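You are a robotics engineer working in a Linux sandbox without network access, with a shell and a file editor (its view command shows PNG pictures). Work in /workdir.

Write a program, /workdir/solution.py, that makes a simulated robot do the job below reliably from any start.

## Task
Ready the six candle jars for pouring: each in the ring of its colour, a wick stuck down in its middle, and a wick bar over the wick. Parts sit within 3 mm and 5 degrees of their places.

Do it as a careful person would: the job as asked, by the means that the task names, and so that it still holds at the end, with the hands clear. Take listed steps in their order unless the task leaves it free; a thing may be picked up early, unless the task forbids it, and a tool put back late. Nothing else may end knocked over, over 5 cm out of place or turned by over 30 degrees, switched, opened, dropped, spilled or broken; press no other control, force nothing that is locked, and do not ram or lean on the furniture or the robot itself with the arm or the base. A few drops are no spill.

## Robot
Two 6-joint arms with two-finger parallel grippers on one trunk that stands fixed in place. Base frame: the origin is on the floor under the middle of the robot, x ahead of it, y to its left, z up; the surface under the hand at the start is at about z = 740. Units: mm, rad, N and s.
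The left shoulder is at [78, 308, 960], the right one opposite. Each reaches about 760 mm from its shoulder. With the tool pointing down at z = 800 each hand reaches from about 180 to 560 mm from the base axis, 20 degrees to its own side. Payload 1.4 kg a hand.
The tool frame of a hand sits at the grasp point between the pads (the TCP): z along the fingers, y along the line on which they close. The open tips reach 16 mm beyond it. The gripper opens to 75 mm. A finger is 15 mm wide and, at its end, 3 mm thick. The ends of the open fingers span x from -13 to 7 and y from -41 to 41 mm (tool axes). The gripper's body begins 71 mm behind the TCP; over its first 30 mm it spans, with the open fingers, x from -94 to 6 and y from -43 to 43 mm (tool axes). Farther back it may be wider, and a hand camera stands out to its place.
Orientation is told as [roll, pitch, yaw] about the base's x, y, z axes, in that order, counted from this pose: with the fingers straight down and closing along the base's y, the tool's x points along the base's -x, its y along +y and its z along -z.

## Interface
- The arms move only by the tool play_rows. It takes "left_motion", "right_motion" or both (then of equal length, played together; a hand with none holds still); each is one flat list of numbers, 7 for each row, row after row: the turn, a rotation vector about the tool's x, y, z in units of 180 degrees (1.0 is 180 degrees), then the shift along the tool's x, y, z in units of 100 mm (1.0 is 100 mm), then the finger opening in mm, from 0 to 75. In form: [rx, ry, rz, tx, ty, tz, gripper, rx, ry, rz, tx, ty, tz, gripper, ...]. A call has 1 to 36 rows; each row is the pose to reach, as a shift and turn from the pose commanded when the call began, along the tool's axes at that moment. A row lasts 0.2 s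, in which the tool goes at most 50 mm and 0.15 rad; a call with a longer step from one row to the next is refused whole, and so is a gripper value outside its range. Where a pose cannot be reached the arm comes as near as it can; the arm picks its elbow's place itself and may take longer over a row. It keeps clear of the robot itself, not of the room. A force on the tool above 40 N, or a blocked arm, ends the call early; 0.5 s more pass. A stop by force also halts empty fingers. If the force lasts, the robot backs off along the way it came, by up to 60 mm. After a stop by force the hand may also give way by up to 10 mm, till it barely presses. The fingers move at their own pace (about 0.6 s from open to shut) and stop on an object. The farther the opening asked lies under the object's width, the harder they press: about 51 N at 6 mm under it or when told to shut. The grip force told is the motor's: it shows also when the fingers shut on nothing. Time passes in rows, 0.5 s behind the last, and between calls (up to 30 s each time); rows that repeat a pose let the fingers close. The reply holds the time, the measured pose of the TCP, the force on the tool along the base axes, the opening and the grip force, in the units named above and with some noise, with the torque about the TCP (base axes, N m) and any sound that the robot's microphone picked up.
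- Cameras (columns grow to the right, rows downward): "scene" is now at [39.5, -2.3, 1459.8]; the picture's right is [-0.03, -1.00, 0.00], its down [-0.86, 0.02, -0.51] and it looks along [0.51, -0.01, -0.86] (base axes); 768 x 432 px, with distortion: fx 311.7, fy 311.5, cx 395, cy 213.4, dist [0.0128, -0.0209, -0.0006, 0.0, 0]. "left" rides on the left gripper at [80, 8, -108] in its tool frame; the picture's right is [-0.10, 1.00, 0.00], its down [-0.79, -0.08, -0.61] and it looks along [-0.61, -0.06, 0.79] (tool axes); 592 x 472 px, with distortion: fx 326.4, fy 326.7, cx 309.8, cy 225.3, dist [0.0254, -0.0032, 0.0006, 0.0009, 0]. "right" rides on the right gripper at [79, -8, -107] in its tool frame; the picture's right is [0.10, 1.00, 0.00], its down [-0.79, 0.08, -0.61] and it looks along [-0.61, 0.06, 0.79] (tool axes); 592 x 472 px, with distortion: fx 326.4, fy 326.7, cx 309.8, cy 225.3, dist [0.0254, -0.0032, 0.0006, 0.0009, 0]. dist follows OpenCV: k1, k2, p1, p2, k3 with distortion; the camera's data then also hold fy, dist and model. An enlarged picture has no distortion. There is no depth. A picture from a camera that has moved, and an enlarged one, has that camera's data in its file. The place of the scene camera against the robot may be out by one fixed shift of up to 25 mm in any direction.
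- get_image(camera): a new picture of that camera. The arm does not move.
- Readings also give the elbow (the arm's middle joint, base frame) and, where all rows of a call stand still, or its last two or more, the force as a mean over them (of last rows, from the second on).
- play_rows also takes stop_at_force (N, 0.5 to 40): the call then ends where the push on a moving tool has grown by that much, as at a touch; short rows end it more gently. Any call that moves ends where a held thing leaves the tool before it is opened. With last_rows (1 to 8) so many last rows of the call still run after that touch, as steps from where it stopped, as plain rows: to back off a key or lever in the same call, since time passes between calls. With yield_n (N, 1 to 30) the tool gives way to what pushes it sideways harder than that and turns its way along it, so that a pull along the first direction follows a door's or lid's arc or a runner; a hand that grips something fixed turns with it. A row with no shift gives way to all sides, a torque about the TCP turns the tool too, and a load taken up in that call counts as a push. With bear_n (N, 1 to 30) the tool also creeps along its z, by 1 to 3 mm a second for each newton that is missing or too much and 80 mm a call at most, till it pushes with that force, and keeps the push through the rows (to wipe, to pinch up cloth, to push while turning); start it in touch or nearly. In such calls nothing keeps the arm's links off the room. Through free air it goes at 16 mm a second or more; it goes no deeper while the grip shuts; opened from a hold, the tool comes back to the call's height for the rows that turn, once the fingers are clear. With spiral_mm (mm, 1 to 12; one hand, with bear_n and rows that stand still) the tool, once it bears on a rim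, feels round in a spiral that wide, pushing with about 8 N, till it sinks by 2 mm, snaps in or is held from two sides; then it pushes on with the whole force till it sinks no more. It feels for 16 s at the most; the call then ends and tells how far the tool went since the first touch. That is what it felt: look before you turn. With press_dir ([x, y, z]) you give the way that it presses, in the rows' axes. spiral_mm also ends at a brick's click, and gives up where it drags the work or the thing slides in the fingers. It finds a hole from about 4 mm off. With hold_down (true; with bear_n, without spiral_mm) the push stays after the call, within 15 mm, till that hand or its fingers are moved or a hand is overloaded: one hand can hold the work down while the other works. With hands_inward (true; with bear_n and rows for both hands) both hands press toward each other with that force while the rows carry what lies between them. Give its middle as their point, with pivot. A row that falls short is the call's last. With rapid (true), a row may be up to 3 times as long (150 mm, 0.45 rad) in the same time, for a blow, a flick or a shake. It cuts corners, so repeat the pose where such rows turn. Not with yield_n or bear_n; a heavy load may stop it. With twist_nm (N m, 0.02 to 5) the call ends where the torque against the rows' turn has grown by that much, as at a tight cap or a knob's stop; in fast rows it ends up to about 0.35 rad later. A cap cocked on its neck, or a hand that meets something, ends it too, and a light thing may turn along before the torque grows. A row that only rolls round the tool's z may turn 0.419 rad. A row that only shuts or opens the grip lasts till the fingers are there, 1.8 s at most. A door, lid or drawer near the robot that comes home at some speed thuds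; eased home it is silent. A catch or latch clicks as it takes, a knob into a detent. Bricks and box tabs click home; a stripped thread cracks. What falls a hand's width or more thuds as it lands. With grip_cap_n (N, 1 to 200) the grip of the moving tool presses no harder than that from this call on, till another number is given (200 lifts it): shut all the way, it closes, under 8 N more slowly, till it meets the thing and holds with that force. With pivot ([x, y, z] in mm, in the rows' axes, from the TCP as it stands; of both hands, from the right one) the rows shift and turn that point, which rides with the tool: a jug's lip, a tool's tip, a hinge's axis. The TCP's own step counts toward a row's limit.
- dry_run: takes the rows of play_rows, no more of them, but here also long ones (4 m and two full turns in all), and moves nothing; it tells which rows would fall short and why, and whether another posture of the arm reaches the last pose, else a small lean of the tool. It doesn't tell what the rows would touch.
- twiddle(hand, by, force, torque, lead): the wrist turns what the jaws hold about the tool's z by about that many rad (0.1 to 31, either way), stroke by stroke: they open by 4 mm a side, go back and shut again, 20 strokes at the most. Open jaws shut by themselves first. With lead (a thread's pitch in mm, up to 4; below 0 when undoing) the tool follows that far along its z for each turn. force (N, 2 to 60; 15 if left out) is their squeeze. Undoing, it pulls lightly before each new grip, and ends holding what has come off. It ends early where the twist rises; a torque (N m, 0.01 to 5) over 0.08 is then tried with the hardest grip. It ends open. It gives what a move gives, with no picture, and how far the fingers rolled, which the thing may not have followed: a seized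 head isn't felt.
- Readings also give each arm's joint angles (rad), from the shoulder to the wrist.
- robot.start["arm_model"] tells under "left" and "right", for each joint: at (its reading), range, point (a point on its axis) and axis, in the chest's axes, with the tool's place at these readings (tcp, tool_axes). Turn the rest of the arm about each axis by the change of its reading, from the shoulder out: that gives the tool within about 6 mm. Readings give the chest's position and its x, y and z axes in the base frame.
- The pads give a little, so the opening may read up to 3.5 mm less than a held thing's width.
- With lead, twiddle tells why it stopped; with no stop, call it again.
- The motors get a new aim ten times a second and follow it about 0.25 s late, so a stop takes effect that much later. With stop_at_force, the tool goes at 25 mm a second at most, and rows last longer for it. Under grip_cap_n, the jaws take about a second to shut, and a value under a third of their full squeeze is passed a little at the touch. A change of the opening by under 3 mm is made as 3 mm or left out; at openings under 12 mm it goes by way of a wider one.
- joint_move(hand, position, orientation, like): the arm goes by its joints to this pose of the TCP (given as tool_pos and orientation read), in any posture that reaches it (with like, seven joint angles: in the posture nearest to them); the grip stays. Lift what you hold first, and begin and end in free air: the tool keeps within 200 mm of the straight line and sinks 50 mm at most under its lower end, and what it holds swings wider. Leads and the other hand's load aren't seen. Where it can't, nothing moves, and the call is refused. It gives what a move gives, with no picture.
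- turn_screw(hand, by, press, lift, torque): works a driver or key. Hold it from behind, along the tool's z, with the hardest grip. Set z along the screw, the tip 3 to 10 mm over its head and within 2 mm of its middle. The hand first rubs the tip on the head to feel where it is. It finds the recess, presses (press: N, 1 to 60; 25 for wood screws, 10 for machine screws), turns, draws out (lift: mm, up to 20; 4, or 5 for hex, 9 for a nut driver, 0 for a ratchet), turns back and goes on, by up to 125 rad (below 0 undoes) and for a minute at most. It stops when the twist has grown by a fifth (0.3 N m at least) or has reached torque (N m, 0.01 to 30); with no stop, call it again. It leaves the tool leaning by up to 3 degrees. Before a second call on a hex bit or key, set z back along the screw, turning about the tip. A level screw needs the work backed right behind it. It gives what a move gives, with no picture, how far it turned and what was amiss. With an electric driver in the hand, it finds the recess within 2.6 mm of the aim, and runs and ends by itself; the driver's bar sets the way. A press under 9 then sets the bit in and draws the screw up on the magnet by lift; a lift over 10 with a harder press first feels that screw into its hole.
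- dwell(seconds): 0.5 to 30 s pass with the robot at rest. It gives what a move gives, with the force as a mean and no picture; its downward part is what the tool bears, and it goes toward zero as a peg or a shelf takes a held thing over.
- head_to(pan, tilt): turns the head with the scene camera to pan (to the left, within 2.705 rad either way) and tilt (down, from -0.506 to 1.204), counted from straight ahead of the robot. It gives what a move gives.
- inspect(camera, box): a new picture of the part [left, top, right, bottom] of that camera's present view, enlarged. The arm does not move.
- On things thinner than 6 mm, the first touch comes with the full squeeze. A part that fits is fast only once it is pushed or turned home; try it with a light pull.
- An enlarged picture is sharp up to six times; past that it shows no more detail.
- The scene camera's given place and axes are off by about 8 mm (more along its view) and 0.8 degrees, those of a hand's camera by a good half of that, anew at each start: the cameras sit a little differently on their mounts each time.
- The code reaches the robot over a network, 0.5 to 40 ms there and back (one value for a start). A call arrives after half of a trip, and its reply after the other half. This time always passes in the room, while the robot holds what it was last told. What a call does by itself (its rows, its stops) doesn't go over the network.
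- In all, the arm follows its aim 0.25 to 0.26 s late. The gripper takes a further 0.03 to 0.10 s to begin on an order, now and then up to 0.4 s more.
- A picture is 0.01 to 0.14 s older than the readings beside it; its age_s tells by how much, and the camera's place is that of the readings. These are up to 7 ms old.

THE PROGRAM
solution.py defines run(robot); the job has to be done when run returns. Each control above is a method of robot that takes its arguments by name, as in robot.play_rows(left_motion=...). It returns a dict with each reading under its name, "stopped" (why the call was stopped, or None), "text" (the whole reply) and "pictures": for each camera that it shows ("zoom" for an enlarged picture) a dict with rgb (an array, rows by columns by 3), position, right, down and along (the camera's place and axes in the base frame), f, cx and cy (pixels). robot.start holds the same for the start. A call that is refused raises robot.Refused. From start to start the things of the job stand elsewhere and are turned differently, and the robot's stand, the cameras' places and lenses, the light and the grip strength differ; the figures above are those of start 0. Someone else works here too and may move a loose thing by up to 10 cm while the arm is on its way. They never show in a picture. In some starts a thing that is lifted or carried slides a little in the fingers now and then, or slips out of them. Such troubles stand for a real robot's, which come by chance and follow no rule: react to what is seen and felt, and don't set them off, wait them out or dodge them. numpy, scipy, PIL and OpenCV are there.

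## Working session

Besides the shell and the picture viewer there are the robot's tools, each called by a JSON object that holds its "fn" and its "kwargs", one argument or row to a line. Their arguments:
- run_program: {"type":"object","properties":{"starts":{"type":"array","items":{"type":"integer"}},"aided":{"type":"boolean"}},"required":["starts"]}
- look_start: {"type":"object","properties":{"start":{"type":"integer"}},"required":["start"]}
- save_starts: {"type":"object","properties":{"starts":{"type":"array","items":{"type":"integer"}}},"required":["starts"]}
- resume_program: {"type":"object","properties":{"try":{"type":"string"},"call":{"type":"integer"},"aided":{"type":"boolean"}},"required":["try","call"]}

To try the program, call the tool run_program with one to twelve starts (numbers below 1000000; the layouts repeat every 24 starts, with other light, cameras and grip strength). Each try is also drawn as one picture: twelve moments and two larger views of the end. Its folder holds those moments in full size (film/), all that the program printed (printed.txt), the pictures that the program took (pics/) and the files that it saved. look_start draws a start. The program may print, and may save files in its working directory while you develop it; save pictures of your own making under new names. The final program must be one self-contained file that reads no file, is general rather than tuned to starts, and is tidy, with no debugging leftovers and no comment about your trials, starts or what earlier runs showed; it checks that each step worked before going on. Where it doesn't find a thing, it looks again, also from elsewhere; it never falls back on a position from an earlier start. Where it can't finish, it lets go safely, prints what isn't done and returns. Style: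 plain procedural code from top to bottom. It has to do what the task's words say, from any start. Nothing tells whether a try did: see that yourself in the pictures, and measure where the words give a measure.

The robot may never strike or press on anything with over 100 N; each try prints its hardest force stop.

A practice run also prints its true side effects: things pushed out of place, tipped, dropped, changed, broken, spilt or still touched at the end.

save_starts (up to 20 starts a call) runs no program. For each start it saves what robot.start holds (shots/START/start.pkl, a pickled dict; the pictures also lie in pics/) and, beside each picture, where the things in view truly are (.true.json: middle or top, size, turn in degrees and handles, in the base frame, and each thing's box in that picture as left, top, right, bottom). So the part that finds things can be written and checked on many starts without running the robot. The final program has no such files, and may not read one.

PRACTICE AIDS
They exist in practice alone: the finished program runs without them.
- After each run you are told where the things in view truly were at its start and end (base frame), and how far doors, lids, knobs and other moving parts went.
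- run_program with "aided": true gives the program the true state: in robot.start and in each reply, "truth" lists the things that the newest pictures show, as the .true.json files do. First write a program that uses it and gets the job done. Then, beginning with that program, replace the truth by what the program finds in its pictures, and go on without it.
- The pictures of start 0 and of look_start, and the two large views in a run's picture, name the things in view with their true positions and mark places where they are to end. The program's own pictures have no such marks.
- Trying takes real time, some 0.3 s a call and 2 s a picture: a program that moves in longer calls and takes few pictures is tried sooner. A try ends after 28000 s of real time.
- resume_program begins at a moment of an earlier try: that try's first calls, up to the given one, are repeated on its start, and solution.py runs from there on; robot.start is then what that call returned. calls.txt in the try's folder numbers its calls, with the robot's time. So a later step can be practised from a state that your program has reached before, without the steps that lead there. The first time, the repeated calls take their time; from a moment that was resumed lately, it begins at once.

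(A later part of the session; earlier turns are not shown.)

```bash
cd /workdir && cat src/f_plan.py
```

```text
# ---------------------------------------------------------------- planning
# A hold tells how a hand has a part: how far the fingers are tilted, and for a bar how far off its
# middle they are. A stance is a pose of the tool for picking up or setting down with such a hold.

TILTS = np.array([5, 15, 25, 33, 40, 46, 51, 56, 62]) * DEG
GRIP_HEIGHT = {"jar": 42.0, "wick": 70.0, "bar": 19.5}
THICKNESS = {"jar": 2 * JAR_FLANK[1], "wick": 2 * WICK_RADIUS, "bar": 2 * BAR_HALF[1]}
PICK_OPENING = {"jar": OPEN, "wick": 28.0, "bar": 38.0}
RELEASE_OPENING = {"jar": 68.0, "wick": 16.0, "bar": 27.0}
PICK_LIFT = {"jar": 48.0, "wick": 42.0, "bar": 42.0}
PLACE_LIFT = {"jar": 45.0, "wick": 64.0, "bar": 44.0}
DETOUR = {"jar": 15.0, "wick": 60.0, "bar": 15.0}
FLAT_VIEW = {"jar": 0.0, "wick": 8.0, "bar": 45.0}  # what it costs when the camera sees a seat almost edge-on
SEAT_ROOM = {"jar": 36.0, "wick": 28.0, "bar": 42.0}
AWKWARD = 25.0  # the cost of a pick above which a bar is first turned
PINCH, PINCH_HEIGHT = np.array([1.5, 0, 12.0]), 80.0  # where the fingertips hold a wick's end to press it down
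PRESS_OPENING, PRESS_LIFT = 18.0, 30.0
SAFE_GAP = 14.0
SWELLING = np.array([0, 0, 0, 0, 0, 8.0, 0, 18.0])  # added to low obstacles that the hand travels over


def is_done(scene, kind, ring):
    return any(thing.ring == ring and thing.good for thing in of_kind(scene, kind))


def own_body(arm):
    """The arm's foot and its half of the robot's stand."""
    T = base_error(arm.hand, arm.calibration)
    return [column(T @ pose(shoulder(arm.hand)), 1020.0, thickness=60.0),
            column(T @ pose([0, 210 * SIDE[arm.hand], 0]), 860.0, (158, 210))]


def room(scene):
    """The fixed obstacles. Beyond the things of the job there may be walls, so that counts as blocked."""
    y = [thing.pose[1, 3] for thing in scene.things]
    left, right = max(y + [330]) + 120, min(y + [-330]) - 120
    far = max([thing.pose[0, 3] for thing in scene.things] + [760]) + 65
    walls = [column(pose([500, side, 0]), TALL, (500, 100)) for side in (left + 100, right - 100)]
    walls.append(column(pose([far + 100, 0, 0]), TALL, (100, 1000)))
    return floors(scene) + scene.poster + walls + [c for arm in scene.arms for c in own_body(arm)]


def obstacles(scene, *without):
    things = [thing for thing in scene.things if not any(thing is other for other in without)]
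    return np.array(room(scene) + [c for thing in things for c in columns_of(thing.kind, thing.pose)])


def strain(q):
    """How awkward a posture is: a nearly straight arm and a bent wrist make the tool unsteady."""
    bend = elbow_bend(q) / DEG
    return max(0.0, 42 - bend) ** 2 / 50 + max(0.0, 30 - bend) ** 2 / 25 + (q[4] / 0.6) ** 2 + (q[5] / 1.3) ** 2


def stance_cost(arm, tool, lift, widths, columns):
    """The cost of coming straight down to this pose with the fingers at these widths; infinite if that won't do."""
    q, above = joints_for(arm, tool), joints_for(arm, shifted(tool, lift * EZ))
    if not (within_limits(q, 0.1) and within_limits(above, 0.1)):
        return np.inf
    body = apply(tool, hand_skin(arm.hand, widths[0])[1])
    body_gap = min(clearance(columns, body), body[:, 2].min() - TABLE)
    if body_gap < 5:
        return np.inf
    finger_gap = min(clearance(columns, apply(tool, hand_skin(arm.hand, width)[0]), 10.0) for width in widths)
    if finger_gap < 2.5:
        return np.inf
    return (strain(q) + strain(above)) / 2 + (20 - body_gap) ** 2 / 16 + (10 - finger_gap) ** 2 / 10


def ways_round(arm, kind, T, purpose):
    """The ways in which the hand can stand at a part: offset along it, yaw, roll, and what that costs."""
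    outward = heading(T[:3, 3] - shoulder(arm.hand))
    if kind != "bar":
        ways = [(0, outward + swing * DEG, 0, 0) for swing in (0, 15, -15, 30, -30, 50, -50, 70, -70, 90, -90)]
        return ways + [(7, outward, 0, 10)] * (kind == "jar")
    along = outward + wrap(heading(T[:3, 0]) - outward, np.pi)
    ends = (along, along - np.copysign(np.pi, along - outward))
    if purpose == "turn":
        return [(offset, yaw + askew * DEG, 0, (offset / 12) ** 2) for askew in (55, -55, 40, -40, 25, -25)
                for offset in (0, 14, 28, 40) if offset + abs(askew) < 70 for yaw in ends]
    if purpose == "pick":
        return [(offset, yaw, 0, (offset / 12) ** 2) for offset in (4, 12, 20, 30, 40) for yaw in ends]
    return [(offset, yaw, np.copysign(roll, wrap(outward - yaw)) * DEG, (roll / 3.5) ** 2)
            for offset in (4, 12, 20) for yaw in ends for roll in (0, 4, 7, 10, 12, 14)]


def tried_before(scene, tool):
    """What it costs that the tool has had setbacks in this pose."""
    return 6 * sum(np.all(np.abs(tool - other)[:3] < [0.2, 0.2, 0.2, 12]) for other in scene.setbacks)


def stances(scene, arm, kind, T, purpose, columns):
    """For each hold, the best stance in which this arm can pick, place or turn a part at T."""
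    lift = (PLACE_LIFT if purpose == "place" else PICK_LIFT)[kind]
    opening = {"pick": PICK_OPENING[kind], "place": RELEASE_OPENING[kind], "turn": OPEN}[purpose]
    best = {}
    for offset, yaw, roll, extra in ways_round(arm, kind, T, purpose):
        for tilt in TILTS:
            part = pose(T[:3, 3], rz(yaw) @ rx(roll))
            tool = part @ pose([-offset, 0, GRIP_HEIGHT[kind]], tool_axes(0, tilt))
            hold, least = (arm.hand, tilt, offset), extra + (tilt / 0.5) ** 2 + tried_before(scene, tool)
            if purpose == "place" and tilt > 42 * DEG:
                least += FLAT_VIEW[kind]
            bound = best[hold].cost if hold in best else np.inf
            if least + strain(joints_for(arm, tool)) < bound:
                cost = least + stance_cost(arm, tool, lift, (opening, THICKNESS[kind]), columns)
                if cost < bound:
                    best[hold] = SimpleNamespace(arm=arm, hold=hold, part=part, tool=tool, lift=lift, opening=opening,
                                                 cost=cost)
    return best


def all_stances(scene, kind, T, purpose, without):
    """The stances of both arms, as if one thing were not there. A wick that goes through the bar is no obstacle."""
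    threaded = [wick for wick in of_kind(scene, "wick") if kind == "bar" and np.linalg.norm((wick.pose - T)[:2, 3]) < 10]
    columns = obstacles(scene, without, *threaded)
    return {hold: stance for arm in scene.arms for hold, stance in stances(scene, arm, kind, T, purpose, columns).items()}


def ways_to_take(scene, thing):
    """The stances for picking a thing up; a bar comes off its wick the way that it went on."""
    on_wick = thing.kind == "bar" and thing.ring is not None
    return all_stances(scene, thing.kind, thing.pose, "place" if on_wick else "pick", thing)


def press_stance(scene, wick):
    """The best stance for pinching a seated wick's end. At some tilts the wrist can't be levelled without shifting it."""
    columns, found = obstacles(scene, wick), []
    for arm, tilt in product(scene.arms, TILTS[np.abs(TILTS - 15 * DEG) > 5 * DEG]):
        for _, yaw, _, _ in ways_round(arm, "wick", wick.pose, "press"):
            tool = pose(apply(wick.pose, PINCH_HEIGHT * EZ), tool_axes(yaw, tilt)) @ pose(-PINCH)
            cost = stance_cost(arm, tool, PRESS_LIFT, (PRESS_OPENING, THICKNESS["wick"]), columns)
            cost += (tilt / 0.5) ** 2 + (joints_for(arm, tool)[4] / 0.15) ** 2 + tried_before(scene, tool)
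            if cost < np.inf:
                found.append(SimpleNamespace(arm=arm, tool=tool, lift=PRESS_LIFT, opening=PRESS_OPENING, cost=cost))
    return cheapest(found)


def cheapest(options):
    return min(filter(None, options), key=lambda option: option.cost, default=None)


def least_cost(stances):
    return min((stance.cost for stance in stances.values()), default=np.inf)


def carry(thing, picks, places, ring=None, extra=0.0):
    """The best way to take a thing from one of these stances to another with the same hold."""
    return cheapest(SimpleNamespace(thing=thing, pick=picks[hold], place=places[hold], ring=ring,
                                    cost=picks[hold].cost + places[hold].cost + extra) for hold in picks if hold in places)


def free_spots(scene, thing):
    """Places on the bare table, with room around them, those first that both arms reach well."""
    places = grid((270, -330), (520, 331), 20.0, TABLE)
    gaps = plan_distances(obstacles(scene, thing), places).min(0)
    order = np.argsort(np.linalg.norm(places[:, :2] - [350, 0], axis=1) - 3 * np.minimum(gaps, 80))
    spots = []
    for place in places[order][gaps[order] > 45]:
        if all(np.linalg.norm(place - other) > 80 for other in spots):
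            spots.append(place)
    return [pose(place, rz(yaw * DEG)) for place in spots[:8] for yaw in ((0, 40, -40) if thing.kind == "bar" else (0,))]


def ways_to_leave(scene, thing):
    """For each free spot, the stances for setting a thing down there."""
    return [all_stances(scene, thing.kind, spot, "pick", thing) for spot in free_spots(scene, thing)]


def carry_by_stages(scene, thing, picks, places):
    """The first half of a carry that sets the thing down on the way, to take it anew."""
    options = []
    for there in ways_to_leave(scene, thing):
        onward = carry(thing, there, places)
        options.append(onward and carry(thing, picks, there, extra=onward.cost + DETOUR[thing.kind]))
    return cheapest(options)


def turn_handy(scene, thing):
    """The best way to make a bar easy to take by closing the fingers on it askew, which turns it."""
    options = []
    for stance in sorted(all_stances(scene, "bar", thing.pose, "turn", thing).values(), key=lambda way: way.cost)[:8]:
        then = least_cost(all_stances(scene, "bar", stance.part, "pick", thing))
        options.append(SimpleNamespace(thing=thing, pick=stance, place=None, ring=None, cost=stance.cost + min(then, 200)))
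    return cheapest(options)


def in_the_way(scene, kind, ring):
    """The uppermost thing that is on or near a seat, other than the parts that belong under it."""
    centre, below = seat(scene, kind, ring)[None, :3, 3], KINDS[:KINDS.index(kind)]
    things = [thing for thing in scene.things if not (thing.ring == ring and thing.kind in below)
              and plan_distances(columns_of(thing.kind, thing.pose), centre).min() < SEAT_ROOM[kind]]
    return max(things, key=lambda thing: KINDS.index(thing.kind), default=None)


def clear_away(scene, thing):
    picks = ways_to_take(scene, thing)
    return cheapest(carry(thing, picks, there) for there in ways_to_leave(scene, thing))


def move_to(scene, kind, ring, things, picks):
    """The best move toward seating one of these things, which can be picked from these stances, at a ring."""
    there = in_the_way(scene, kind, ring)
    if there and (there.kind != kind or ring not in there.rings):
        return clear_away(scene, there)
    places = all_stances(scene, kind, seat(scene, kind, ring), "place", there)
    suited = [(thing, stances) for thing, stances in zip(things, picks)
              if thing is there or (not there and thing.ring is None and ring in thing.rings)]
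    move = cheapest(carry(thing, stances, places, ring) for thing, stances in suited)
    if places and (move is None or (move.cost > least_cost(places) + DETOUR[kind] + 8 and not there)):
        easiest = sorted((pair for pair in suited if pair[1]), key=lambda pair: least_cost(pair[1]))[:2]
        move = cheapest([move] + [carry_by_stages(scene, thing, stances, places) for thing, stances in easiest])
    return move


def open_rings(scene, kind):
    """The rings at which a part of this kind comes next."""
    return [ring for ring in range(len(RINGS)) if not is_done(scene, kind, ring)
            and all(is_done(scene, other, ring) for other in KINDS[:KINDS.index(kind)])]


def next_move(scene, kind):
    """The best move toward seating one more part of this kind, the far row first; None if there is none."""
    rings = open_rings(scene, kind)
    things = [thing for thing in of_kind(scene, kind) if rings and not thing.good]
    picks = [ways_to_take(scene, thing) for thing in things]
    move = next(filter(None, (move_to(scene, kind, ring, things, picks) for ring in rings)), None)
    if kind == "bar" and (move is None or move.pick.cost > AWKWARD and move.thing.ring is None):
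        handier = cheapest(turn_handy(scene, thing) for thing, stances in zip(things, picks)
                           if thing.ring is None and least_cost(stances) > AWKWARD)
        if handier and (move is None or handier.cost < move.pick.cost):
            return handier
    return move


def raised(q, angle):
    """The posture with the shoulder raised, and the wrist keeping the tool's tilt as far as it can."""
    return np.clip(q + [0, -angle, 0, angle, 0, 0], Q_MIN, Q_MAX - 0.02)


def route(arm, goal, columns, load):
    """A joint path to goal, no higher than it must be to keep the hand and its load clear."""
    points, options = np.vstack([*hand_skin(arm.hand, arm.grip), load]), []
    swollen = columns + np.outer(columns[:, -1] < 1000, SWELLING)

    def least_gap(a, b, columns):
        placed = (apply(tool_pose(arm, q), points) for q in np.linspace(a, b, int(np.abs(b - a).max() / 0.02) + 2))
        return min(min(clearance(columns, at, SAFE_GAP), at[:, 2].min() - TABLE) for at in placed)

    for height in np.arange(0, 330, 25):
        up, over = (raised(q, max(0.0, TABLE + 75 + height - tool_pose(arm, q)[2, 3]) / 400) for q in (arm.q, goal))
        short = SAFE_GAP - least_gap(up, over, swollen)
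        for end, top in ((arm.q, up), (goal, over)):
            short += max(0.0, least_gap(end, end, columns) - least_gap(end, top, columns) - 2)
        options.append((short, height, [up, over, goal]))
        if short <= 0:
            break
    return min(options, key=lambda option: option[:2])[2]
```

```bash
cd /workdir && cat src/g_hands.py
```

```text
# ---------------------------------------------------------------- picking up and setting down
# While a part is held, arm.hold is its pose in the tool's axes. The pads centre what they hold, so
# held parts show by how much the fingers lie beside where the calibration has them: arm.aside.

WEIGHT = {"jar": 1.0, "wick": 0.0, "bar": 0.1}
PRESS, PRESS_TRIES, DRIFT_ALLOWED, PLUNGE_ALLOWED = 8.0, 5, 0.4, 9.0
MISFIT_ACCEPTED = {"jar": 0.9, "wick": 0.65, "bar": 0.65}


def travel(scene, arm, goal, load=None):
    """Takes the hand, with the thing that it holds, to a posture in free air."""
    points = apply(arm.hold, part_skin(load.kind)) if load else np.zeros((0, 3))
    follow(arm, [[q] for q in route(arm, goal, obstacles(scene, load), points)])


def park(scene, arm):
    if np.abs(arm.q - parked(arm)).max() > 0.1:
        travel(scene, arm, parked(arm))
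        synchronise(arm)


def slide(arm, tool, pace=0.5, free=True):
    follow(arm, [straight(arm, tool_pose(arm), tool)], pace, free)


def rise(arm, height):
    slide(arm, shifted(tool_pose(arm), height * EZ), free=False)


def held_pose(arm):
    return tool_pose(arm) @ arm.hold


def holds(arm, kind):
    return THICKNESS[kind] - 4.5 < arm.width < THICKNESS[kind] + 3 and arm.width > 0.8


def check_grip(arm, kind):
    if not holds(arm, kind):
        raise Trouble("the fingers do not hold the %s" % kind)


def hover_over(scene, stance):
    """Takes the open hand to a stance's height above it, and gives the view from there."""
    stance.arm.grip = stance.opening
    travel(scene, stance.arm, nearest_joints(stance.arm, shifted(stance.tool, stance.lift * EZ)))
    return look(stance.arm)


def see_again(scene, view, thing):
    """Where a view from the hand shows a thing that is about to be taken."""
    if thing.ring is not None:
        seen = see_seated(scene, view, thing.kind, thing.ring, thing.pose)
        if seen is None:
            thing.good = None
            raise Trouble("the %s is not seen at its ring" % thing.kind)
        return seen
    seen = recognise(scene, view, thing.kind, thing.pose, 0.12, 0.7)
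    note("pick", view, thing.kind, thing.pose, seen and seen.pose, seen and seen.support)  # DEV
    if seen is None:
        scene.misses.append(thing.pose)
        raise Trouble("the %s is not where it was" % thing.kind)
    return seen.pose


def reach_for(scene, thing, stance):
    """Brings the open fingers round a thing, and moves the stance to where the thing is found."""
    arm, kind = stance.arm, thing.kind
    seen = see_again(scene, hover_over(scene, stance), thing)
    change, thing.pose = upright(seen) @ inv(upright(thing.pose)), seen
    stance.tool, stance.part = change @ stance.tool, change @ stance.part
    slide(arm, shifted(stance.tool, 7 * EZ))
    aim(arm, TCP, stance.tool[:3, 3], 1.0)
    sink(arm, TCP, stance.tool[2, 3])
    miss = tool_pose(arm)[:3, 3] - stance.tool[:3, 3]
    note("reached", None, miss)  # DEV
    if miss[2] > 3:
        sink(arm, TCP, stance.tool[2, 3])
    if tool_pose(arm)[2, 3] > stance.tool[2, 3] + 5:
        raise Trouble("the fingers do not get down to the %s" % kind)


def take(scene, thing, stance):
    """Grips a thing. The pads centre it and turn it their way, but leave its swing between them as it is."""
    arm = stance.arm
    reach_for(scene, thing, stance)
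    set_grip(arm, 0)
    check_grip(arm, thing.kind)
    planned = inv(stance.tool) @ stance.part
    arm.hold = nudged(planned, step_to(planned, inv(tool_pose(arm)) @ stance.part) * [1, 0, 1, 0, 1, 0])
    note("grip", None, thing.kind, arm.hold[:3, 3], arm.width)  # DEV
    arm.load = WEIGHT[thing.kind]
    for other in stack(scene, thing.ring) if thing.ring is not None else ():
        other.stuck = False
    thing.ring = thing.good = None


def pinch(scene, thing, stance):
    """Closes the fingers on a bar and opens them again, which turns it their way."""
    reach_for(scene, thing, stance)
    set_grip(stance.arm, 0)
    note("pinch", None, stance.arm.width)  # DEV
    thing.pose = stance.part
    let_go(stance.arm, stance.arm.width + 15, stance.lift)


def let_go(arm, opening, lift):
    set_grip(arm, min(opening, OPEN))
    arm.hold, arm.load = None, 0.0
    rise(arm, lift)


def see_load(arm, kind, inside=None):
    """Takes a picture and corrects the hold by it; the part may have slid and swung between the pads.

    A bar may be seen end-on and a wick may be hidden inside a jar; then the grip alone shows that they are held.
    """
    check_grip(arm, kind)
    view = look(arm)
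    T, hidden = view.tool @ arm.hold, inside and jar_wall(view, inside.pose)
    swing = np.r_[np.cross(view.tool[:3, 1], view.tool[:3, :3] @ arm.hold[:3, 3]), view.tool[:3, 1]]
    fits = []
    for slip, sway in ((0.2, 0.2),) if inside else ((2.5, 1.5), (6.0, 6.0)):
        spread = np.c_[leeway((slip, 1.2, slip), (0.7 * DEG, 0, 0.7 * DEG), view.tool[:3, :3]), swing * sway * DEG]
        fits.append(fit(view, kind, T, spread, hidden))
        note("held", view, kind, T, fits[-1].pose, fits[-1].support, fits[-1].count)  # DEV
    seen = fits[-1] if fits[-1].support > fits[0].support + 0.07 else fits[0]
    if seen.support > 0.45:
        arm.hold = inv(view.tool) @ seen.pose
        if kind != "bar":
            arm.aside += 0.4 * (apply(arm.hold, GRIP_HEIGHT[kind] * EZ)[1] - arm.aside)
    elif kind != "bar" and not inside:
        raise Trouble("the %s is not seen in the hand" % kind)
    view.masked |= cover(view, [apply(view.tool @ arm.hold, piece) for piece in PIECES[kind]])
    return view


def goal_for(scene, view, kind, ring):
    goal = see_goal(scene, view, kind, ring)
    if goal is None:
        raise Trouble("the jar is not seen in its ring")
    return goal[:3, 3]


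def bring(arm, stance, place, pace=0.5):
    """Takes the held part straight to a place, turned as planned."""
    slide(arm, pose(place, stance.part[:3, :3]) @ inv(arm.hold), pace)


def carry_over(scene, thing, stance, aside=0.0):
    part = shifted(stance.part, stance.lift * EZ + aside)
    travel(scene, stance.arm, nearest_joints(stance.arm, part @ inv(stance.arm.hold)), thing)


def lower(arm, goal, depth, tolerance):
    """Lowers the held part's foot through goal and on by depth, and gives how far above goal it ends."""
    foot = arm.hold[:3, 3]
    miss = aim(arm, foot, goal, tolerance)
    note("aimed", None, miss, held_pose(arm)[:3, 3] - goal)  # DEV
    sink(arm, foot, goal[2] - depth)
    note("sunk", None, held_pose(arm)[:3, 3] - goal, lean(held_pose(arm)) / DEG)  # DEV
    return held_pose(arm)[2, 3] - goal[2]


def set_down(scene, thing, stance):
    """Sets the held thing down on the table or the card."""
    arm = stance.arm
    carry_over(scene, thing, stance)
    bring(arm, stance, stance.part[:3, 3] + 8 * EZ)
    lower(arm, stance.part[:3, 3], 1.5, 2.0)
    thing.pose = stance.part
    let_go(arm, RELEASE_OPENING[thing.kind], stance.lift)


def place_jar(scene, stance, ring, aside):
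    arm = stance.arm
    goal = goal_for(scene, see_load(arm, "jar"), "jar", ring)
    for _ in range(3):
        bring(arm, stance, goal + (POCKET_DEPTH + 8) * EZ)
        goal = goal_for(scene, see_load(arm, "jar"), "jar", ring) + aside
        lower(arm, goal + (POCKET_DEPTH - 2) * EZ, 2.0, 0.6)
        glide(arm, arm.hold[:3, 3], goal - 1.5 * EZ)
        note("down", None, held_pose(arm)[:3, 3] - goal, lean(held_pose(arm)) / DEG)  # DEV
        if held_pose(arm)[2, 3] < goal[2] + POCKET_DEPTH / 2:
            return
    raise Trouble("the jar does not go into its ring")


def place_wick(scene, stance, ring):
    arm = stance.arm
    goal = goal_for(scene, see_load(arm, "wick"), "wick", ring)
    bring(arm, stance, goal + 8 * EZ)
    goal = goal_for(scene, see_load(arm, "wick", seated(scene, "jar", ring)), "wick", ring)
    lower(arm, goal, 1.0, 0.5)
    for _ in range(3):
        if np.linalg.norm(held_pose(arm)[:2, 3] - goal[:2]) > 1.0:
            glide(arm, arm.hold[:3, 3], goal + 6 * EZ)
            lower(arm, goal, 1.0, 0.5)
    return (held_pose(arm)[:3, 3] - goal) * [1, 1, 0]


def slot_offset(stance):
    """How far the middle of the slot lies beside that of the underside, for a bar that is held rolled."""
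    return BAR_HEIGHT / 2 * (stance.part[:3, 2] * [1, 1, 0])


def see_wick(scene, view, ring):
    """Corrects a seated wick's place by a view from the hand, and gives what was measured."""
    seen, wick = measure(scene, view, "wick", ring), seated(scene, "wick", ring)
    if seen is None:
        wick.good = None
        raise Trouble("the wick is not seen in its jar")
    wick.pose = seen.pose
    return seen


def thread_bar(scene, stance, ring):
    """Brings the bar's slot down over the wick's tip."""
    arm, slot = stance.arm, slot_offset(stance)
    wick = see_wick(scene, see_load(arm, "bar"), ring)
    seated(scene, "wick", ring).stuck = False
    tip = apply(wick.shown, WICK_HEIGHT * EZ)
    goal = apply(wick.goal, (SEAT_HEIGHT["bar"] - SEAT_HEIGHT["wick"]) * EZ)
    bring(arm, stance, tip - slot + 7 * EZ)
    lower(arm, tip - slot / 2, 5.0, 0.7)
    bring(arm, stance, goal - slot + 10 * EZ, 0.25)
    if held_pose(arm)[2, 3] > goal[2] + 20:
        raise Trouble("the bar does not go over the wick")


def land_bar(scene, stance, ring):
    """Sets the threaded bar on the jar's rim; held rolled, it touches with its lower edge first."""
    goal = goal_for(scene, see_load(stance.arm, "bar"), "bar", ring)
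    touch = BAR_HALF[1] * np.sin(lean(stance.part))
    lower(stance.arm, goal - slot_offset(stance) + (touch + 2.5) * EZ, 2.5, 0.6)


def check_seat(scene, view, thing):
    """Settles by a view from the hand whether a part sits well, sits amiss, or is not at its seat at all."""
    seen = measure(scene, view, thing.kind, thing.ring) or measure(scene, view, thing.kind, thing.ring, STRAY_LEEWAY)
    thing.looks += 1
    if seen is None:
        if thing.looks >= MOST_LOOKS:
            scene.misses.append(thing.pose)
            lost = KINDS[KINDS.index(thing.kind):]
            scene.things = [other for other in scene.things if other.ring != thing.ring or other.kind not in lost]
        raise Trouble("the %s is not seen at its place" % thing.kind)
    note("CHECK", None, thing.kind, thing.ring, seen.misfit, lean(seen.pose) / DEG)  # DEV
    tries = scene.tries[thing.kind, thing.ring]
    caught = thing.kind == "jar" and lean(seen.pose) > CAUGHT and tries < 4 and len(stack(scene, thing.ring)) == 1
    accepted = np.clip(MISFIT_ACCEPTED[thing.kind] + 0.1 * (tries - 1), 0.65, 0.9)
    thing.pose, thing.good = seen.pose, seen.misfit < accepted and not caught


def place(scene, thing, stance, ring, threaded):
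    """Seats the held thing and looks whether it sits well. A bar may be on its wick already."""
    arm, kind, off = stance.arm, thing.kind, 0.0
    if threaded:
        bring(arm, stance, held_pose(arm)[:3, 3] + 9 * EZ, 0.25)
    elif kind == "bar":
        carry_over(scene, thing, stance, -20 * np.sign(stance.part[0, 1]) * stance.part[:3, 1])
        thread_bar(scene, stance, ring)
    else:
        carry_over(scene, thing, stance)
    if kind == "jar":
        place_jar(scene, stance, ring, np.clip(20 * thing.pose[:3, 2], -0.8, 0.8) * [1, 1, 0])
    elif kind == "wick":
        off = place_wick(scene, stance, ring)
    else:
        land_bar(scene, stance, ring)
    thing.pose = shifted(seat(scene, kind, ring), goal_shift(scene, kind, ring) + off)
    thing.ring, thing.good, thing.looks = ring, None, 0
    scene.tries[kind, ring] += 1
    let_go(arm, stance.opening, stance.lift)
    check_seat(scene, look(arm), thing)


def pinch_place(scene, arm, ring):
    """Where the fingertips are against a jar, by the hand's camera."""
    view = look(arm)
    jar = see_seated(scene, view, "jar", ring, seated(scene, "jar", ring).pose, STEADY_LEEWAY)
    if jar is None:
        raise Trouble("the jar is not seen in its ring")
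    return apply(inv(jar), apply(view.tool, PINCH))


def press_once(scene, wick, stance):
    """Pinches a standing wick's end and presses it down; tells whether it was pressed hard and straight enough.

    The glue lets go if the wick is tilted by half a degree, so the fingers open while they still bear on it.
    """
    arm, pinch_point = stance.arm, PINCH + [0, stance.arm.aside, 0]
    slide(arm, shifted(stance.tool, 6 * EZ))
    seen = see_wick(scene, look(arm), wick.ring)
    goal = apply((seen.shown + seen.goal) / 2, PINCH_HEIGHT * EZ)
    miss = aim(arm, pinch_point, goal, 0.45, 0.2 * DEG)
    sink(arm, pinch_point, goal[2])
    play(arm, [arm.q + arm.bias] * 2)
    start = pinch_place(scene, arm, wick.ring)
    q0 = arm.q.copy()  # DEV
    set_grip(arm, 0)
    check_grip(arm, "wick")
    q1, f0, roll, off = arm.q.copy(), arm.force[2], tool_pose(arm)[2, 1] / DEG, apply(tool_pose(arm), pinch_point) - goal  # DEV
    bear_down(arm, PINCH - PINCH_HEIGHT * tool_pose(arm)[2, :3], PRESS)
    drift, felt = pinch_place(scene, arm, wick.ring) - start, arm.force[2]
    held, q2 = apply(tool_pose(arm), PINCH), arm.q.copy()  # DEV
    arm.grip = stance.opening
    play(arm, np.linspace(arm.command, arm.q + arm.bias, 3)[1:])
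    plunge = goal[2] - apply(tool_pose(arm), PINCH)[2]
    note("PRESSED", None, wick.ring, PRESS, f0, felt, drift @ upright(seated(scene, "jar", wick.ring).pose)[:3, :3].T @ rz(heading(-stance.tool[:3, 0])), roll, miss, off, apply(tool_pose(arm), PINCH) - held, np.arccos(-stance.tool[2, 2]) / DEG, elbow_bend(q0) / DEG, (q1 - q0) * 1e3, (q2 - q1) * 1e3, plunge)  # DEV
    on_bar = plunge > PLUNGE_ALLOWED and seated(scene, "bar", wick.ring)
    return felt > 0.6 * PRESS and np.linalg.norm(drift[:2]) < DRIFT_ALLOWED and not on_bar


def press_wick(scene, wick):
    """Sticks a seated wick down, and looks whether it and its bar still sit well."""
    stance = press_stance(scene, wick)
    scene.tries["press", wick.ring] += 1
    if stance is None:
        raise Trouble("no hand can press the wick of ring %d" % (wick.ring + 1))
    arm = stance.arm
    for other in scene.arms:
        if other is not arm:
            park(scene, other)
    scene.setbacks.append(stance.tool)
    arm.grip = stance.opening
    travel(scene, arm, nearest_joints(arm, shifted(stance.tool, stance.lift * EZ)))
    try:
        wick.stuck = any(press_once(scene, wick, stance) for _ in range(PRESS_TRIES))
    finally:
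        if arm.grip < stance.opening:
            set_grip(arm, stance.opening)
        slide(arm, shifted(stance.tool, stance.lift * EZ))
    if wick.stuck:
        scene.setbacks.pop()
        scene.tries["press", wick.ring] = 0
    view = look(arm)
    for thing in stack(scene, wick.ring)[1:]:
        thing.looks, thing.good = 0, None
        check_seat(scene, view, thing)
```

```bash
cd /workdir && cat src/h_job.py devrun.py devtools.py build.py; cat t60.py summ.py
```

```text
# ---------------------------------------------------------------- the job

MOST_ROUNDS = 70
MOST_SEARCHES = 3
MOST_PRESSES = 3


def set_up(scene):
    """Gets the arms out of the way, finds the board, and calibrates both arms against it."""
    for arm in scene.arms:
        synchronise(arm)
        follow(arm, [[parked(arm)]])
    find_board(scene)
    scene.poster = find_poster(scene)
    for arm in scene.arms:
        calibrate_arm(arm, scene.board)


def report(trouble):
    print("Setback: %s." % trouble)
    note("SETBACK", None, str(trouble))  # DEV


def back_off(scene, move):
    """After a setback: sets down what the hand still holds, or else just clears away."""
    arm, thing = move.pick.arm, move.thing
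    try:
        if arm.hold is not None and holds(arm, thing.kind):
            rise(arm, max(5.0, BOARD_TOP + WICK_HEIGHT + 8 - held_pose(arm)[2, 3]))
            spot = cheapest(there.get(move.pick.hold) for there in ways_to_leave(scene, thing))
            set_down(scene, thing, spot or move.pick)
            return
    except Trouble as trouble:
        report(trouble)
    let_go(arm, arm.width + 14, 45.0)


def make_move(scene, move):
    note("MOVE", None, move.thing.kind, move.thing.pose, move.ring, move.pick.arm.hand, move.cost, move.pick.tool, move.place and move.place.tool)  # DEV
    thing, stance = move.thing, move.pick
    threaded = thing.kind == "bar" and thing.ring is not None and thing.ring == move.ring
    try:
        if move.place is None:
            scene.setbacks.append(stance.tool)
            pinch(scene, thing, stance)
            return
        take(scene, thing, stance)
        if not threaded:
            rise(stance.arm, stance.lift)
            check_grip(stance.arm, thing.kind)
        stance = move.place
        if move.ring is None:
            set_down(scene, thing, stance)
        else:
            place(scene, thing, stance, move.ring, threaded)
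    except Trouble as trouble:
        report(trouble)
        scene.setbacks.append(stance.tool)
        back_off(scene, move)


def look_at_seat(scene, thing):
    """Checks a seated part that is in doubt with a hand's camera, each time from another side."""
    top = stack(scene, thing.ring)[-1]
    stance = cheapest(all_stances(scene, top.kind, top.pose, "place", top).values())
    note("DOUBT", None, thing.kind, thing.ring)  # DEV
    if stance is None:
        thing.good = False
        return
    scene.setbacks.append(stance.tool)
    check_seat(scene, hover_over(scene, stance), thing)


def hand_views(scene, arm):
    """Views of the table from a hand."""
    for yaw, reach in ((35, 250), (35, 430), (0, 430), (0, 250), (-40, 250), (-40, 430)):
        R = rz(SIDE[arm.hand] * yaw * DEG)
        tool = pose(shoulder(arm.hand) + R @ [reach, 0, -50], R @ tool_axes(0, 5 * DEG))
        if stance_cost(arm, tool, 0, [arm.grip], obstacles(scene)) < np.inf:
            travel(scene, arm, joints_for(arm, tool))
            yield look(arm)


def search_for(scene, kind):
    """Looks for missing parts from elsewhere: in other parts of the scene camera's view, then with the hands."""
    scene.tries[kind] += 1
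    scene.misses += [thing.pose for thing in of_kind(scene, kind)
                     if thing.ring is None and not misses_at(scene, thing.pose) and not ways_to_take(scene, thing)]
    for x, y in product((300, 720), (520, 0, -520)):
        if is_short(scene, kind):
            view = zoom_on_table(scene, x, y, (220, 280))
            note("SEARCH", view, kind)  # DEV
            add_confirmed(scene, finds(scene, [(view, candidates(scene, view, kind))], kind))
    for arm in scene.arms:
        for view in hand_views(scene, arm) if is_short(scene, kind) else ():
            note("SEARCH", view, kind)  # DEV
            add_loose(scene, finds(scene, [(view, candidates(scene, view, kind))], kind))
            if not is_short(scene, kind):
                break
        park(scene, arm)


def choose_move(scene, kind):
    move = next_move(scene, kind)
    if move is None and open_rings(scene, kind) and scene.tries[kind] < MOST_SEARCHES:
        search_for(scene, kind)
        move = next_move(scene, kind)
    return move


def wicks_to_press(scene, kind):
    """The wicks to stick down once the parts of this kind are in. Threading a bar may undo that, so it is done anew."""
    return [parts[1] for parts in (stack(scene, ring) for ring in range(len(RINGS)))
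            if len(parts) > 1 and parts[-1].kind == kind and parts[1].good and not parts[1].stuck
            and scene.tries["press", parts[1].ring] < MOST_PRESSES]


def one_round(scene):
    """Looks the table over and does the next thing; tells whether there was anything to do."""
    for arm in scene.arms:
        park(scene, arm)
    survey(scene)
    note("SURVEY", None, [sum(t.ring is None for t in of_kind(scene, k)) for k in KINDS], "%.0f s" % time.process_time())  # DEV
    LOG.append(("things", pickle.dumps([scene.things, scene.board, scene.cards, scene.poster, [a.calibration for a in scene.arms]])))  # DEV
    doubtful = [thing for ring in range(len(RINGS)) for thing in stack(scene, ring) if thing.good is None]
    if doubtful:
        look_at_seat(scene, doubtful[0])
        return True
    for kind in KINDS:
        move = choose_move(scene, kind)
        if move:
            make_move(scene, move)
            return True
        wicks = wicks_to_press(scene, kind)
        for wick in wicks:
            press_wick(scene, wick)
        if wicks:
            return True
    return False


def run(robot):
    scene = SimpleNamespace(robot=robot, arms=[make_arm(robot, hand) for hand in SIDE], things=[], cards=[],
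                            setbacks=[], misses=[], tries=Counter())
    SCENES.append(scene)  # DEV
    try:
        set_up(scene)
    except Trouble as trouble:
        print("Nothing is done: %s." % trouble)
        return
    for _ in range(MOST_ROUNDS):
        try:
            if not one_round(scene):
                break
        except Trouble as trouble:
            report(trouble)
    for kind in KINDS:
        for ring in range(len(RINGS)):
            if not is_done(scene, kind, ring):
                print("Not done: the %s of ring %d." % (kind, ring + 1))
            elif kind == "wick" and not seated(scene, kind, ring).stuck:
                print("Not done: the wick of ring %d may not be stuck down." % (ring + 1))
plain_run = run
def final_truth(robot, scene):
    found = {}
    for ring in RINGS[[0, 2, 3, 5]]:
        pixels = project(scene.overview, apply(scene.board, block((40, 40), 0, 85) + ring))
        box = [int(v) for v in (*pixels.min(0), *pixels.max(0))]
        for t in robot.inspect(camera="scene", box=box).get("truth") or []:
            found[t["name"], tuple(t["centre"])] = t
    return list(found.values())
def run(robot):
    cv2.setNumThreads(1)
    try:
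        plain_run(robot)
    except Exception:
        import traceback; print(traceback.format_exc()[-700:])
    try:
        LOG.append(("start truth", robot.start.get("truth")))
        if robot.start.get("truth"):
            LOG.append(("end truth", final_truth(robot, SCENES[0])))
    finally:
        save_log()
def brief(x):
    if isinstance(x, np.ndarray) and x.shape == (4, 4): return '%s/%.1f/%.1f' % (x[:3, 3].round(1), heading(x[:3, 0]) / DEG, lean(x) / DEG)
    if isinstance(x, (float, np.floating)): return '%.2f' % x
    return str(x)
VIEWS = []
def pack(picture):
    p = dict(picture); p['rgb'] = cv2.imencode('.jpg', np.asarray(p['rgb']), [cv2.IMWRITE_JPEG_QUALITY, 96, cv2.IMWRITE_JPEG_SAMPLING_FACTOR, cv2.IMWRITE_JPEG_SAMPLING_FACTOR_444])[1]
    return p
def log_view(view, entry):
    view.number = len(VIEWS); VIEWS.append(0); LOG.append(entry)
NOTES_FILE = 'notes.txt'
def note(what, view, *values):
    number = getattr(view, 'number', None)
    LOG.append(('note', what, number, values))
    now = next((e[2] for e in reversed(LOG) if e[0] == 'play'), 0)
    print('%6.1f' % now, what, '#%d' % number if number is not None else '', *map(brief, values), file=open(NOTES_FILE, 'a'))
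def save_log():
    pickle.dump(LOG, open('log.pkl', 'wb'))
SCENES = []
import sys,glob,re
src=''.join(open(f).read() for f in sorted(glob.glob('/workdir/src/[a-z]_*.py')))
extra=sys.argv[1] if len(sys.argv)>1 else None
if extra=='final':
    src=''.join(l for l in src.splitlines(True) if not l.rstrip().endswith('# DEV')).rstrip()+'\n'
else:
    src+='\nLOG=[]\nimport pickle,time\nnp.set_printoptions(precision=2,suppress=True,linewidth=190)\n'+open('/workdir/devtools.py').read()+open('/workdir/'+(extra or 'devrun.py')).read()
open('/workdir/solution.py','w').write(src); compile(src,'solution.py','exec'); print(len(src.splitlines()),'lines')
from dev import *
from multiprocessing import Pool
def plan(k):
    s=first_scene(k); out=[]; t0=time.process_time()
    if not FULL: fill(s)
    for n in range(40):
        m=next(filter(None,(next_move(s,kk) for kk in KINDS)),None)
        if m is None: break
        t=m.thing; arm=m.pick.arm; arm.q=parked(arm); arm.grip=m.pick.opening
        tl=round(m.pick.hold[1]/DEG); bend=elbow_bend(joints_for(arm,m.pick.tool))/DEG
        if m.place is None: out.append('TURN:%d/t%do%db%d'%(m.pick.cost,tl,m.pick.hold[2],bend)); t.pose=m.pick.part; s.setbacks.append(m.pick.tool); continue
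        roll=lean(m.place.part)/DEG
        if m.ring is None: out.append('%s-%s:%d/t%do%db%d'%(t.kind[0],arm.hand[0],m.pick.cost,tl,m.pick.hold[2],bend))
        else: out.append('%s%s%s:%d+%d%s'%(t.kind[0],m.ring,arm.hand[0],m.pick.cost,m.place.cost,'r%d'%round(roll) if roll>1 else ''))
        if m.ring is None: t.pose=m.place.part
        else: t.pose,t.ring,t.good=seat(s,t.kind,m.ring),m.ring,True
    return '%d %.0fs %d %s'%(k,time.process_time()-t0,sum(bool(t.good) for t in s.things),' '.join(out))
FULL='full' in sys.argv
ks=[int(a) for a in sys.argv[1:] if a.isdigit()] or range(24)
with Pool(2) as p:
    for line in p.imap(plan,ks): print(line)
import sys,pickle,glob,numpy as np
DEG=np.pi/180
def summary(run,lo=0,hi=1e9,bad=False):
    L=pickle.load(open(f'/workdir/runs/{run}/log.pkl','rb')); t=0; out=[]; cur=None; nv=0; last=None
    for e in L:
        if e[0]=='play': t=e[2]
        if e[0] in('look','scene'):
            nv+=1
            if e[0]=='look' and cur is not None: cur[2].append(nv-1)
        if e[0]!='note': continue
        w,v=e[1],e[3]
        if w=='SURVEY': sv=''.join(map(str,v[0])); cur=None
        elif w=='MOVE':
            tl=lambda T: '%d'%round(180-np.arccos(np.clip(T[2,2],-1,1))/DEG) if T is not None else '-'
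            cur=[t,'%s %s(%d,%d)>%s %s c%d t%s'%(sv,v[0],v[1][0,3],v[1][1,3],v[2] if v[2] is not None else '(%d,%d)'%tuple(v[6][:2,3]) if v[6] is not None else 'pinch',v[3][0],v[4],tl(v[6] if v[6] is not None else v[5])),[],'']; out.append(cur)
        elif w=='DOUBT': cur=[t,'%s doubt %s %s'%(sv,v[0],v[1]),[],'']; out.append(cur)
        elif w=='SEARCH':
            if not out or not out[-1][1].startswith('search'): out.append([t,'search '+v[0],[],''])
            out[-1][2].append(e[2])
        elif w=='CHECK' and cur: cur[3]+=' %s%.2f'%('' if v[0] in cur[1] else v[0],v[2])
        elif w=='SETBACK' and out: out[-1][3]+=' !'+v[0][:48]
    print('==',run)
    for t,a,vs,r in out:
        if lo<=t<=hi: print('%4d'%t,a,'#%d-%d'%(vs[0],vs[-1]) if vs else '',r)
if __name__=='__main__': summary(sys.argv[1],*map(float,sys.argv[2:]))
```

```bash
cd /workdir && cat ed.py dev.py && cat acc.py | head -50 && ls runs | tail -20
```

```text
def sub(path,old,new):
    path='/workdir/src/'+path; s=open(path).read(); assert s.count(old)==1,(path,old,s.count(old)); open(path,'w').write(s.replace(old,new))
def between(path,a,b,new):
    path='/workdir/src/'+path; s=open(path).read(); i=s.index(a); j=s.index(b,i) if b else len(s); open(path,'w').write(s[:i]+new+s[j:])
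import glob,json,pickle,time,sys,os
def source(): return ''.join(open(f).read() for f in sorted(glob.glob('/workdir/src/[a-z]_*.py')))
exec(compile(source(),'sol','exec'))
np.set_printoptions(precision=2,suppress=True,linewidth=190)
def loadpic(path):
    p=json.load(open(path+'.json')); p['rgb']=cv2.imread(path+'.png')[:,:,::-1].copy(); return p
def draw(view,items,scale=2,crop=None,raw=None):
    im=(view.rgb if raw is None else raw).clip(0,255).astype(np.uint8)[:,:,::-1].copy()
    im[view.masked>0]=im[view.masked>0]//2+np.uint8([60,0,0])
    im=cv2.resize(im,None,fx=scale,fy=scale,interpolation=cv2.INTER_CUBIC); allp=[]
    for it in items:
        kind,T=it[:2]; hid=view.masked if len(it)<3 or it[2] is None else view.masked|it[2]
        l,t=visible_outline(view,kind,T,hid)
        if not len(l): continue
        px,n=image_outline(view,apply(T,l),t@T[:3,:3].T); o=edge_offsets(view,px,n,1.5); allp.append(px)
        for p,k in zip((px+.5)*scale-.5,o): cv2.circle(im,tuple(int(v*16) for v in p),20,(0,255,0) if abs(k)<1 else (0,0,255),-1,cv2.LINE_AA,4)
    if crop and allp:
        a=np.vstack(allp); lo=np.maximum(0,(a.min(0)-crop)*scale).astype(int); hi=((a.max(0)+crop)*scale).astype(int); im=im[lo[1]:hi[1],lo[0]:hi[0]]
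    return im
def sheet(ims,out,cols,w,h=None):
    h=h or int(w*.8); cells=[]
    for im in ims:
        lab=None
        if isinstance(im,tuple): im,lab=im
        s=min(w/im.shape[1],h/im.shape[0]); m=cv2.resize(im,None,fx=s,fy=s,interpolation=cv2.INTER_AREA)[:h,:w]
        c=np.zeros((h,w,3),np.uint8); c[:m.shape[0],:m.shape[1]]=m
        if lab: cv2.putText(c,lab,(3,14),0,.5,(0,0,0),3); cv2.putText(c,lab,(3,14),0,.5,(0,255,255),1)
        cells.append(c)
    while len(cells)%cols: cells.append(np.zeros((h,w,3),np.uint8))
    cv2.imwrite(out,np.vstack([np.hstack(cells[i:i+cols]) for i in range(0,len(cells),cols)]))
LOG=[]
def truth(start):
    T={}
    for k in (start%24,start%24+24):
        for f in glob.glob(f'/workdir/shots/{k}/pics/*.true.json'):
            for t in json.load(open(f))['things']: T[(t['name'],tuple(t['centre']))]=t
    return list(T.values())

exec(open('/workdir/devtools.py').read())
NOTES_FILE='/dev/null'
def load(run):
    return pickle.load(open(glob.glob(f'/workdir/runs/{run}*/log.pkl' if not os.path.exists(f'/workdir/runs/{run}') else f'/workdir/runs/{run}/log.pkl')[0],'rb'))
def unpack(p):
    return dict(p,rgb=cv2.imdecode(p['rgb'],1))
def views_of(L): return [e for e in L if e[0] in ('look','scene')]
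def get_view(e):
    if e[0]=='scene':
        p=unpack(e[1]); v=make_view(p); v.camera=e[2]
    else:
        p=unpack(e[2]); v=make_view(p); v.camera,v.tool=e[4],e[5]; v.masked=cover(v,[apply(v.tool,x) for x in hand_pieces(e[1],e[6])[:3]])
    v.raw=p['rgb']; return v
def pictures(L,ids,crop=None,scale=2,marks=True):
    V=views_of(L); ims=[]
    for i in ids:
        v=get_view(V[i]); items=[(e[3][0],e[3][2]) for e in L if e[0]=='note' and e[2]==i and len(e[3])>2 and np.shape(e[3][2])==(4,4) and isinstance(e[3][0],str)]
        if not marks: v.masked[:]=0; items=[]
        im=draw(v,items,scale,crop,raw=v.raw); ims.append((im[::-1,::-1] if V[i][0]=='look' else im,str(i)))
    return ims
def show(run,ids,cols=3,w=520,h=None,crop=None,out='v/a.png',**k):
    sheet(pictures(load(run),ids,crop,**k),out,cols,w,h)

def things_at(L,t):
    now=0; best=None
    for e in L:
        if e[0]=='play': now=e[2]
        if e[0]=='things' and now<=t+0.5: best=e
    return pickle.loads(best[1])
def scene_at(L,t):
    th,board,cards,poster,cals=things_at(L,t)
    arms=[SimpleNamespace(hand=h,calibration=c,slack=0.0,q=None,grip=75.0,hold=None) for h,c in zip(SIDE,cals)]
    for a in arms: a.q=parked(a)
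    return SimpleNamespace(things=th,board=board,cards=cards,poster=poster,arms=arms,setbacks=[],misses=[],tries=Counter())
def list_things(L,t,kind=None):
    for x in things_at(L,t)[0]:
        if kind in (None,x.kind): print(x.kind,brief(x.pose),x.ring,x.good,'m%.1f s%.2f'%(x.merit,getattr(x,'support',0)))
def truth_track(L,name,near,r=150):
    now=0; last=None
    for e in L:
        if e[0]=='play': now=e[2]
        if e[0]=='look' and e[7]:
            for t in e[7]:
                if name in t['name'] and t.get('tilt',0)>3: print(now,t['centre'],t['tilt'])
def first_scene(k):
    return scene_at([('things',pickle.load(open('/workdir/firsts.pkl','rb'))[k])],1e9)
def fill(s,kinds=KINDS[:2]):
    s.things=[t for t in s.things if t.kind not in kinds]
    for kind in kinds:
        for r in range(6):
            t=make_thing(kind,seat(s,kind,r),r); t.good=True; s.things.append(t)
from dev import *
NAME={'candle jar':'jar','tabbed wick':'wick','wick bar':'bar'}
def final(L):
    E=[e for e in L if e[0]=='end truth']
    if not E: return None
    board=things_at(L,1e9)[1]; R=apply(board,RINGS); T=E[0][1]; out={}
    J=np.array([t['centre'][:2] for t in T if t['name']=='candle jar' and t['centre'][2]==782 or t['centre'][2]==783])
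    best=min(((np.sum(np.minimum(4,np.linalg.norm(J[:,None]-(R[:,:2]+j-r),axis=2).min(1))),tuple(j-r)) for j in J for r in R[:,:2] if np.linalg.norm(j-r)<45))
    off=np.array(best[1]); D=J[:,None]-(R[:,:2]+off); near=np.linalg.norm(D,axis=2)<5
    C=(J[np.where(near)[0]]-(RINGS[np.where(near)[1],:2])).mean(0); R=RINGS[:,:2]+C
    for t in T:
        d=np.array(t['centre'][:2])-R; k=np.argmin(np.linalg.norm(d,axis=1))
        if np.linalg.norm(d[k])<15: out[NAME[t['name']],k]=np.r_[d[k],t['centre'][2]-{'jar':782,'wick':802,'bar':815}[NAME[t['name']]],wrap((t['yaw']-90)*DEG,np.pi)/DEG*(t['name']=='wick bar'),t['tilt']]
    return out
def measures(L):
    V=views_of(L); M={}
    for e in L:
        if e[0]=='note' and e[1]=='MOVE' and e[3][2] is not None: M[e[3][0],e[3][2]]=dict(hand=[],scene=[],late=[])
        if e[0]=='note' and e[1]=='measure' and (e[3][0],e[3][1]) in M:
            k,r=e[3][:2]; m=M[k,r]; src='scene' if V[e[2]][0]=='scene' else 'hand'
            if src=='scene' and k=='wick' and ('bar',r) in M: src='late'
            m[src].append(np.r_[e[3][3],e[3][4],e[3][5]])
    return M
if __name__=='__main__':
    rows={}
    for run in sorted(x.split('/')[1] for a in sys.argv[1:] for x in glob.glob('runs/%s_*/log.pkl'%a)):
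        L=load(run); F=final(L); M=measures(L)
        if not F: continue
        s=''
        for k in KINDS:
            v=[(r,F[k,r]) for r in range(6) if (k,r) in F]
            rel=[np.linalg.norm(f[:2]-F['jar',r][:2]) for r,f in v if ('jar',r) in F]
            if v: s+=' %s n%d abs%.1f rel%.1f z%d turn%d tilt%d |'%(k,len(v),max(np.linalg.norm(f[:2]) for r,f in v),max(rel),max(abs(f[2]) for r,f in v),max(abs(f[3]) for r,f in v),max(f[4] for r,f in v))
            for r,f in v:
                rows.setdefault((k,'true'),[]).append(f[:2])
                for src in ('hand','scene','late'):
                    m=M.get((k,r),{}).get(src)
                    if m: rows.setdefault((k,src),[]).append((m[0] if src=='hand' else np.median(m,0))[:2]-f[:2])
        print(run,s)
    for k in sorted(rows):
        a=np.array(rows[k]); print(k,len(a),'mean',a.mean(0),'sd',a.std(0),'max',np.sort(np.linalg.norm(a,axis=1))[-3:])
045_start19
045_start2
045_start22
045_start23
045_start3
045_start5
046_start8
047_start3
048_start0
048_start1
048_start10
048_start12
048_start19
048_start2
048_start3
048_start4
048_start5
048_start6
048_start7
048_start8
```

```bash
cd /workdir && cat > t62.py <<'E'
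import numpy as np
# quasi-static push of the bar's end by a short flat finger side
def sim(ang,path,mu,dx=0):
    c2=150.; p=np.zeros(2); th=np.radians(180-ang)   # x radial, y tangential; near end at +y
    ax=lambda: np.array([np.cos(th),np.sin(th)])
    along=ax(); across=np.array([along[1],-along[0]])
    f=38*along+6*along-3*across+[dx,0]
    pts=[f]+[f+a*along+b*across for a,b in path]
    for A,B in zip(pts,pts[1:]):
        n=int(np.linalg.norm(B-A)/0.05); v=(B-A)/n
        for k in range(n):
            f=A+v*k; a=ax(); b=np.array([a[1],-a[0]])
            best=None
            for s in(-6,6):
                q=f+[s,0]; u,w=(q-p)@a,(q-p)@b
                if abs(u)<38 and abs(w)<8.5:
                    d,nn=min((38-abs(u),-np.sign(u)*a),(8.5-abs(w),-np.sign(w)*b),key=lambda x:x[0])
                    if best is None or d>best[0]: best=(d,nn,q)
            for s in(-8.5,8.5):
                q=p+38*a+s*b
                if abs(q[0]-f[0])<6 and 0<q[1]-f[1]<3:
                    if best is None or q[1]-f[1]>best[0]: best=(q[1]-f[1],np.array([0,-1.]),q)
            if best is None: continue
            d,nn,q=best; r=q-p; rp=np.array([-r[1],r[0]]); M=np.eye(2)+np.outer(rp,rp)/c2; t=np.array([-nn[1],nn[0]])
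            F=np.linalg.solve(M,nn*d+t*(v@t))
            if F@nn<=0 or abs(F@t)>mu*(F@nn):
                F=nn+mu*np.sign(F@t)*t; F=F*d/max(1e-3,nn@M@F)
            p=p+F; th+=rp@F/c2
    return round(180-np.degrees(th)),tuple(int(x) for x in p)
for path in ([(-24,-12),(-44,-16)],[(-8,0),(-22,-14),(-46,-20)],[(-45,-25)],[(-50,-20)],[(-55,-30)]):
    print(path)
    for mu in(0.3,0.8):
        print(' ',mu,[sim(a,path,mu,dx) for a in(90,75,60) for dx in(-3,3)])
E
python3 t62.py
```

```text
[(-24, -12), (-44, -16)]
  0.3 [(54, (8, -29)), (65, (3, -35)), (38, (16, -26)), (49, (12, -36)), (22, (22, -21)), (32, (22, -32))]
  0.8 [(54, (8, -29)), (65, (3, -35)), (38, (16, -26)), (49, (12, -36)), (22, (22, -21)), (32, (22, -32))]
[(-8, 0), (-22, -14), (-46, -20)]
  0.3 [(43, (7, -27)), (54, (3, -36)), (28, (14, -25)), (40, (12, -36)), (12, (21, -20)), (24, (22, -32))]
  0.8 [(43, (7, -27)), (54, (3, -36)), (28, (14, -25)), (40, (12, -36)), (12, (21, -20)), (24, (22, -32))]
[(-45, -25)]
  0.3 [(42, (5, -23)), (50, (3, -31)), (26, (11, -21)), (33, (11, -32)), (11, (17, -17)), (16, (20, -28))]
  0.8 [(41, (5, -23)), (50, (3, -31)), (25, (11, -21)), (33, (11, -32)), (9, (17, -18)), (16, (20, -28))]
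[(-50, -20)]
  0.3 [(46, (8, -31)), (58, (2, -40)), (30, (16, -28)), (43, (13, -40)), (14, (23, -23)), (25, (24, -36))]
  0.8 [(46, (8, -31)), (58, (2, -40)), (30, (16, -28)), (43, (13, -40)), (14, (23, -23)), (25, (24, -36))]
[(-55, -30)]
  0.3 [(36, (6, -24)), (39, (5, -35)), (20, (12, -22)), (23, (14, -34)), (4, (18, -18)), (7, (23, -30))]
  0.8 [(32, (6, -24)), (36, (5, -35)), (17, (12, -22)), (19, (14, -35)), (2, (18, -18)), (2, (23, -31))]
```

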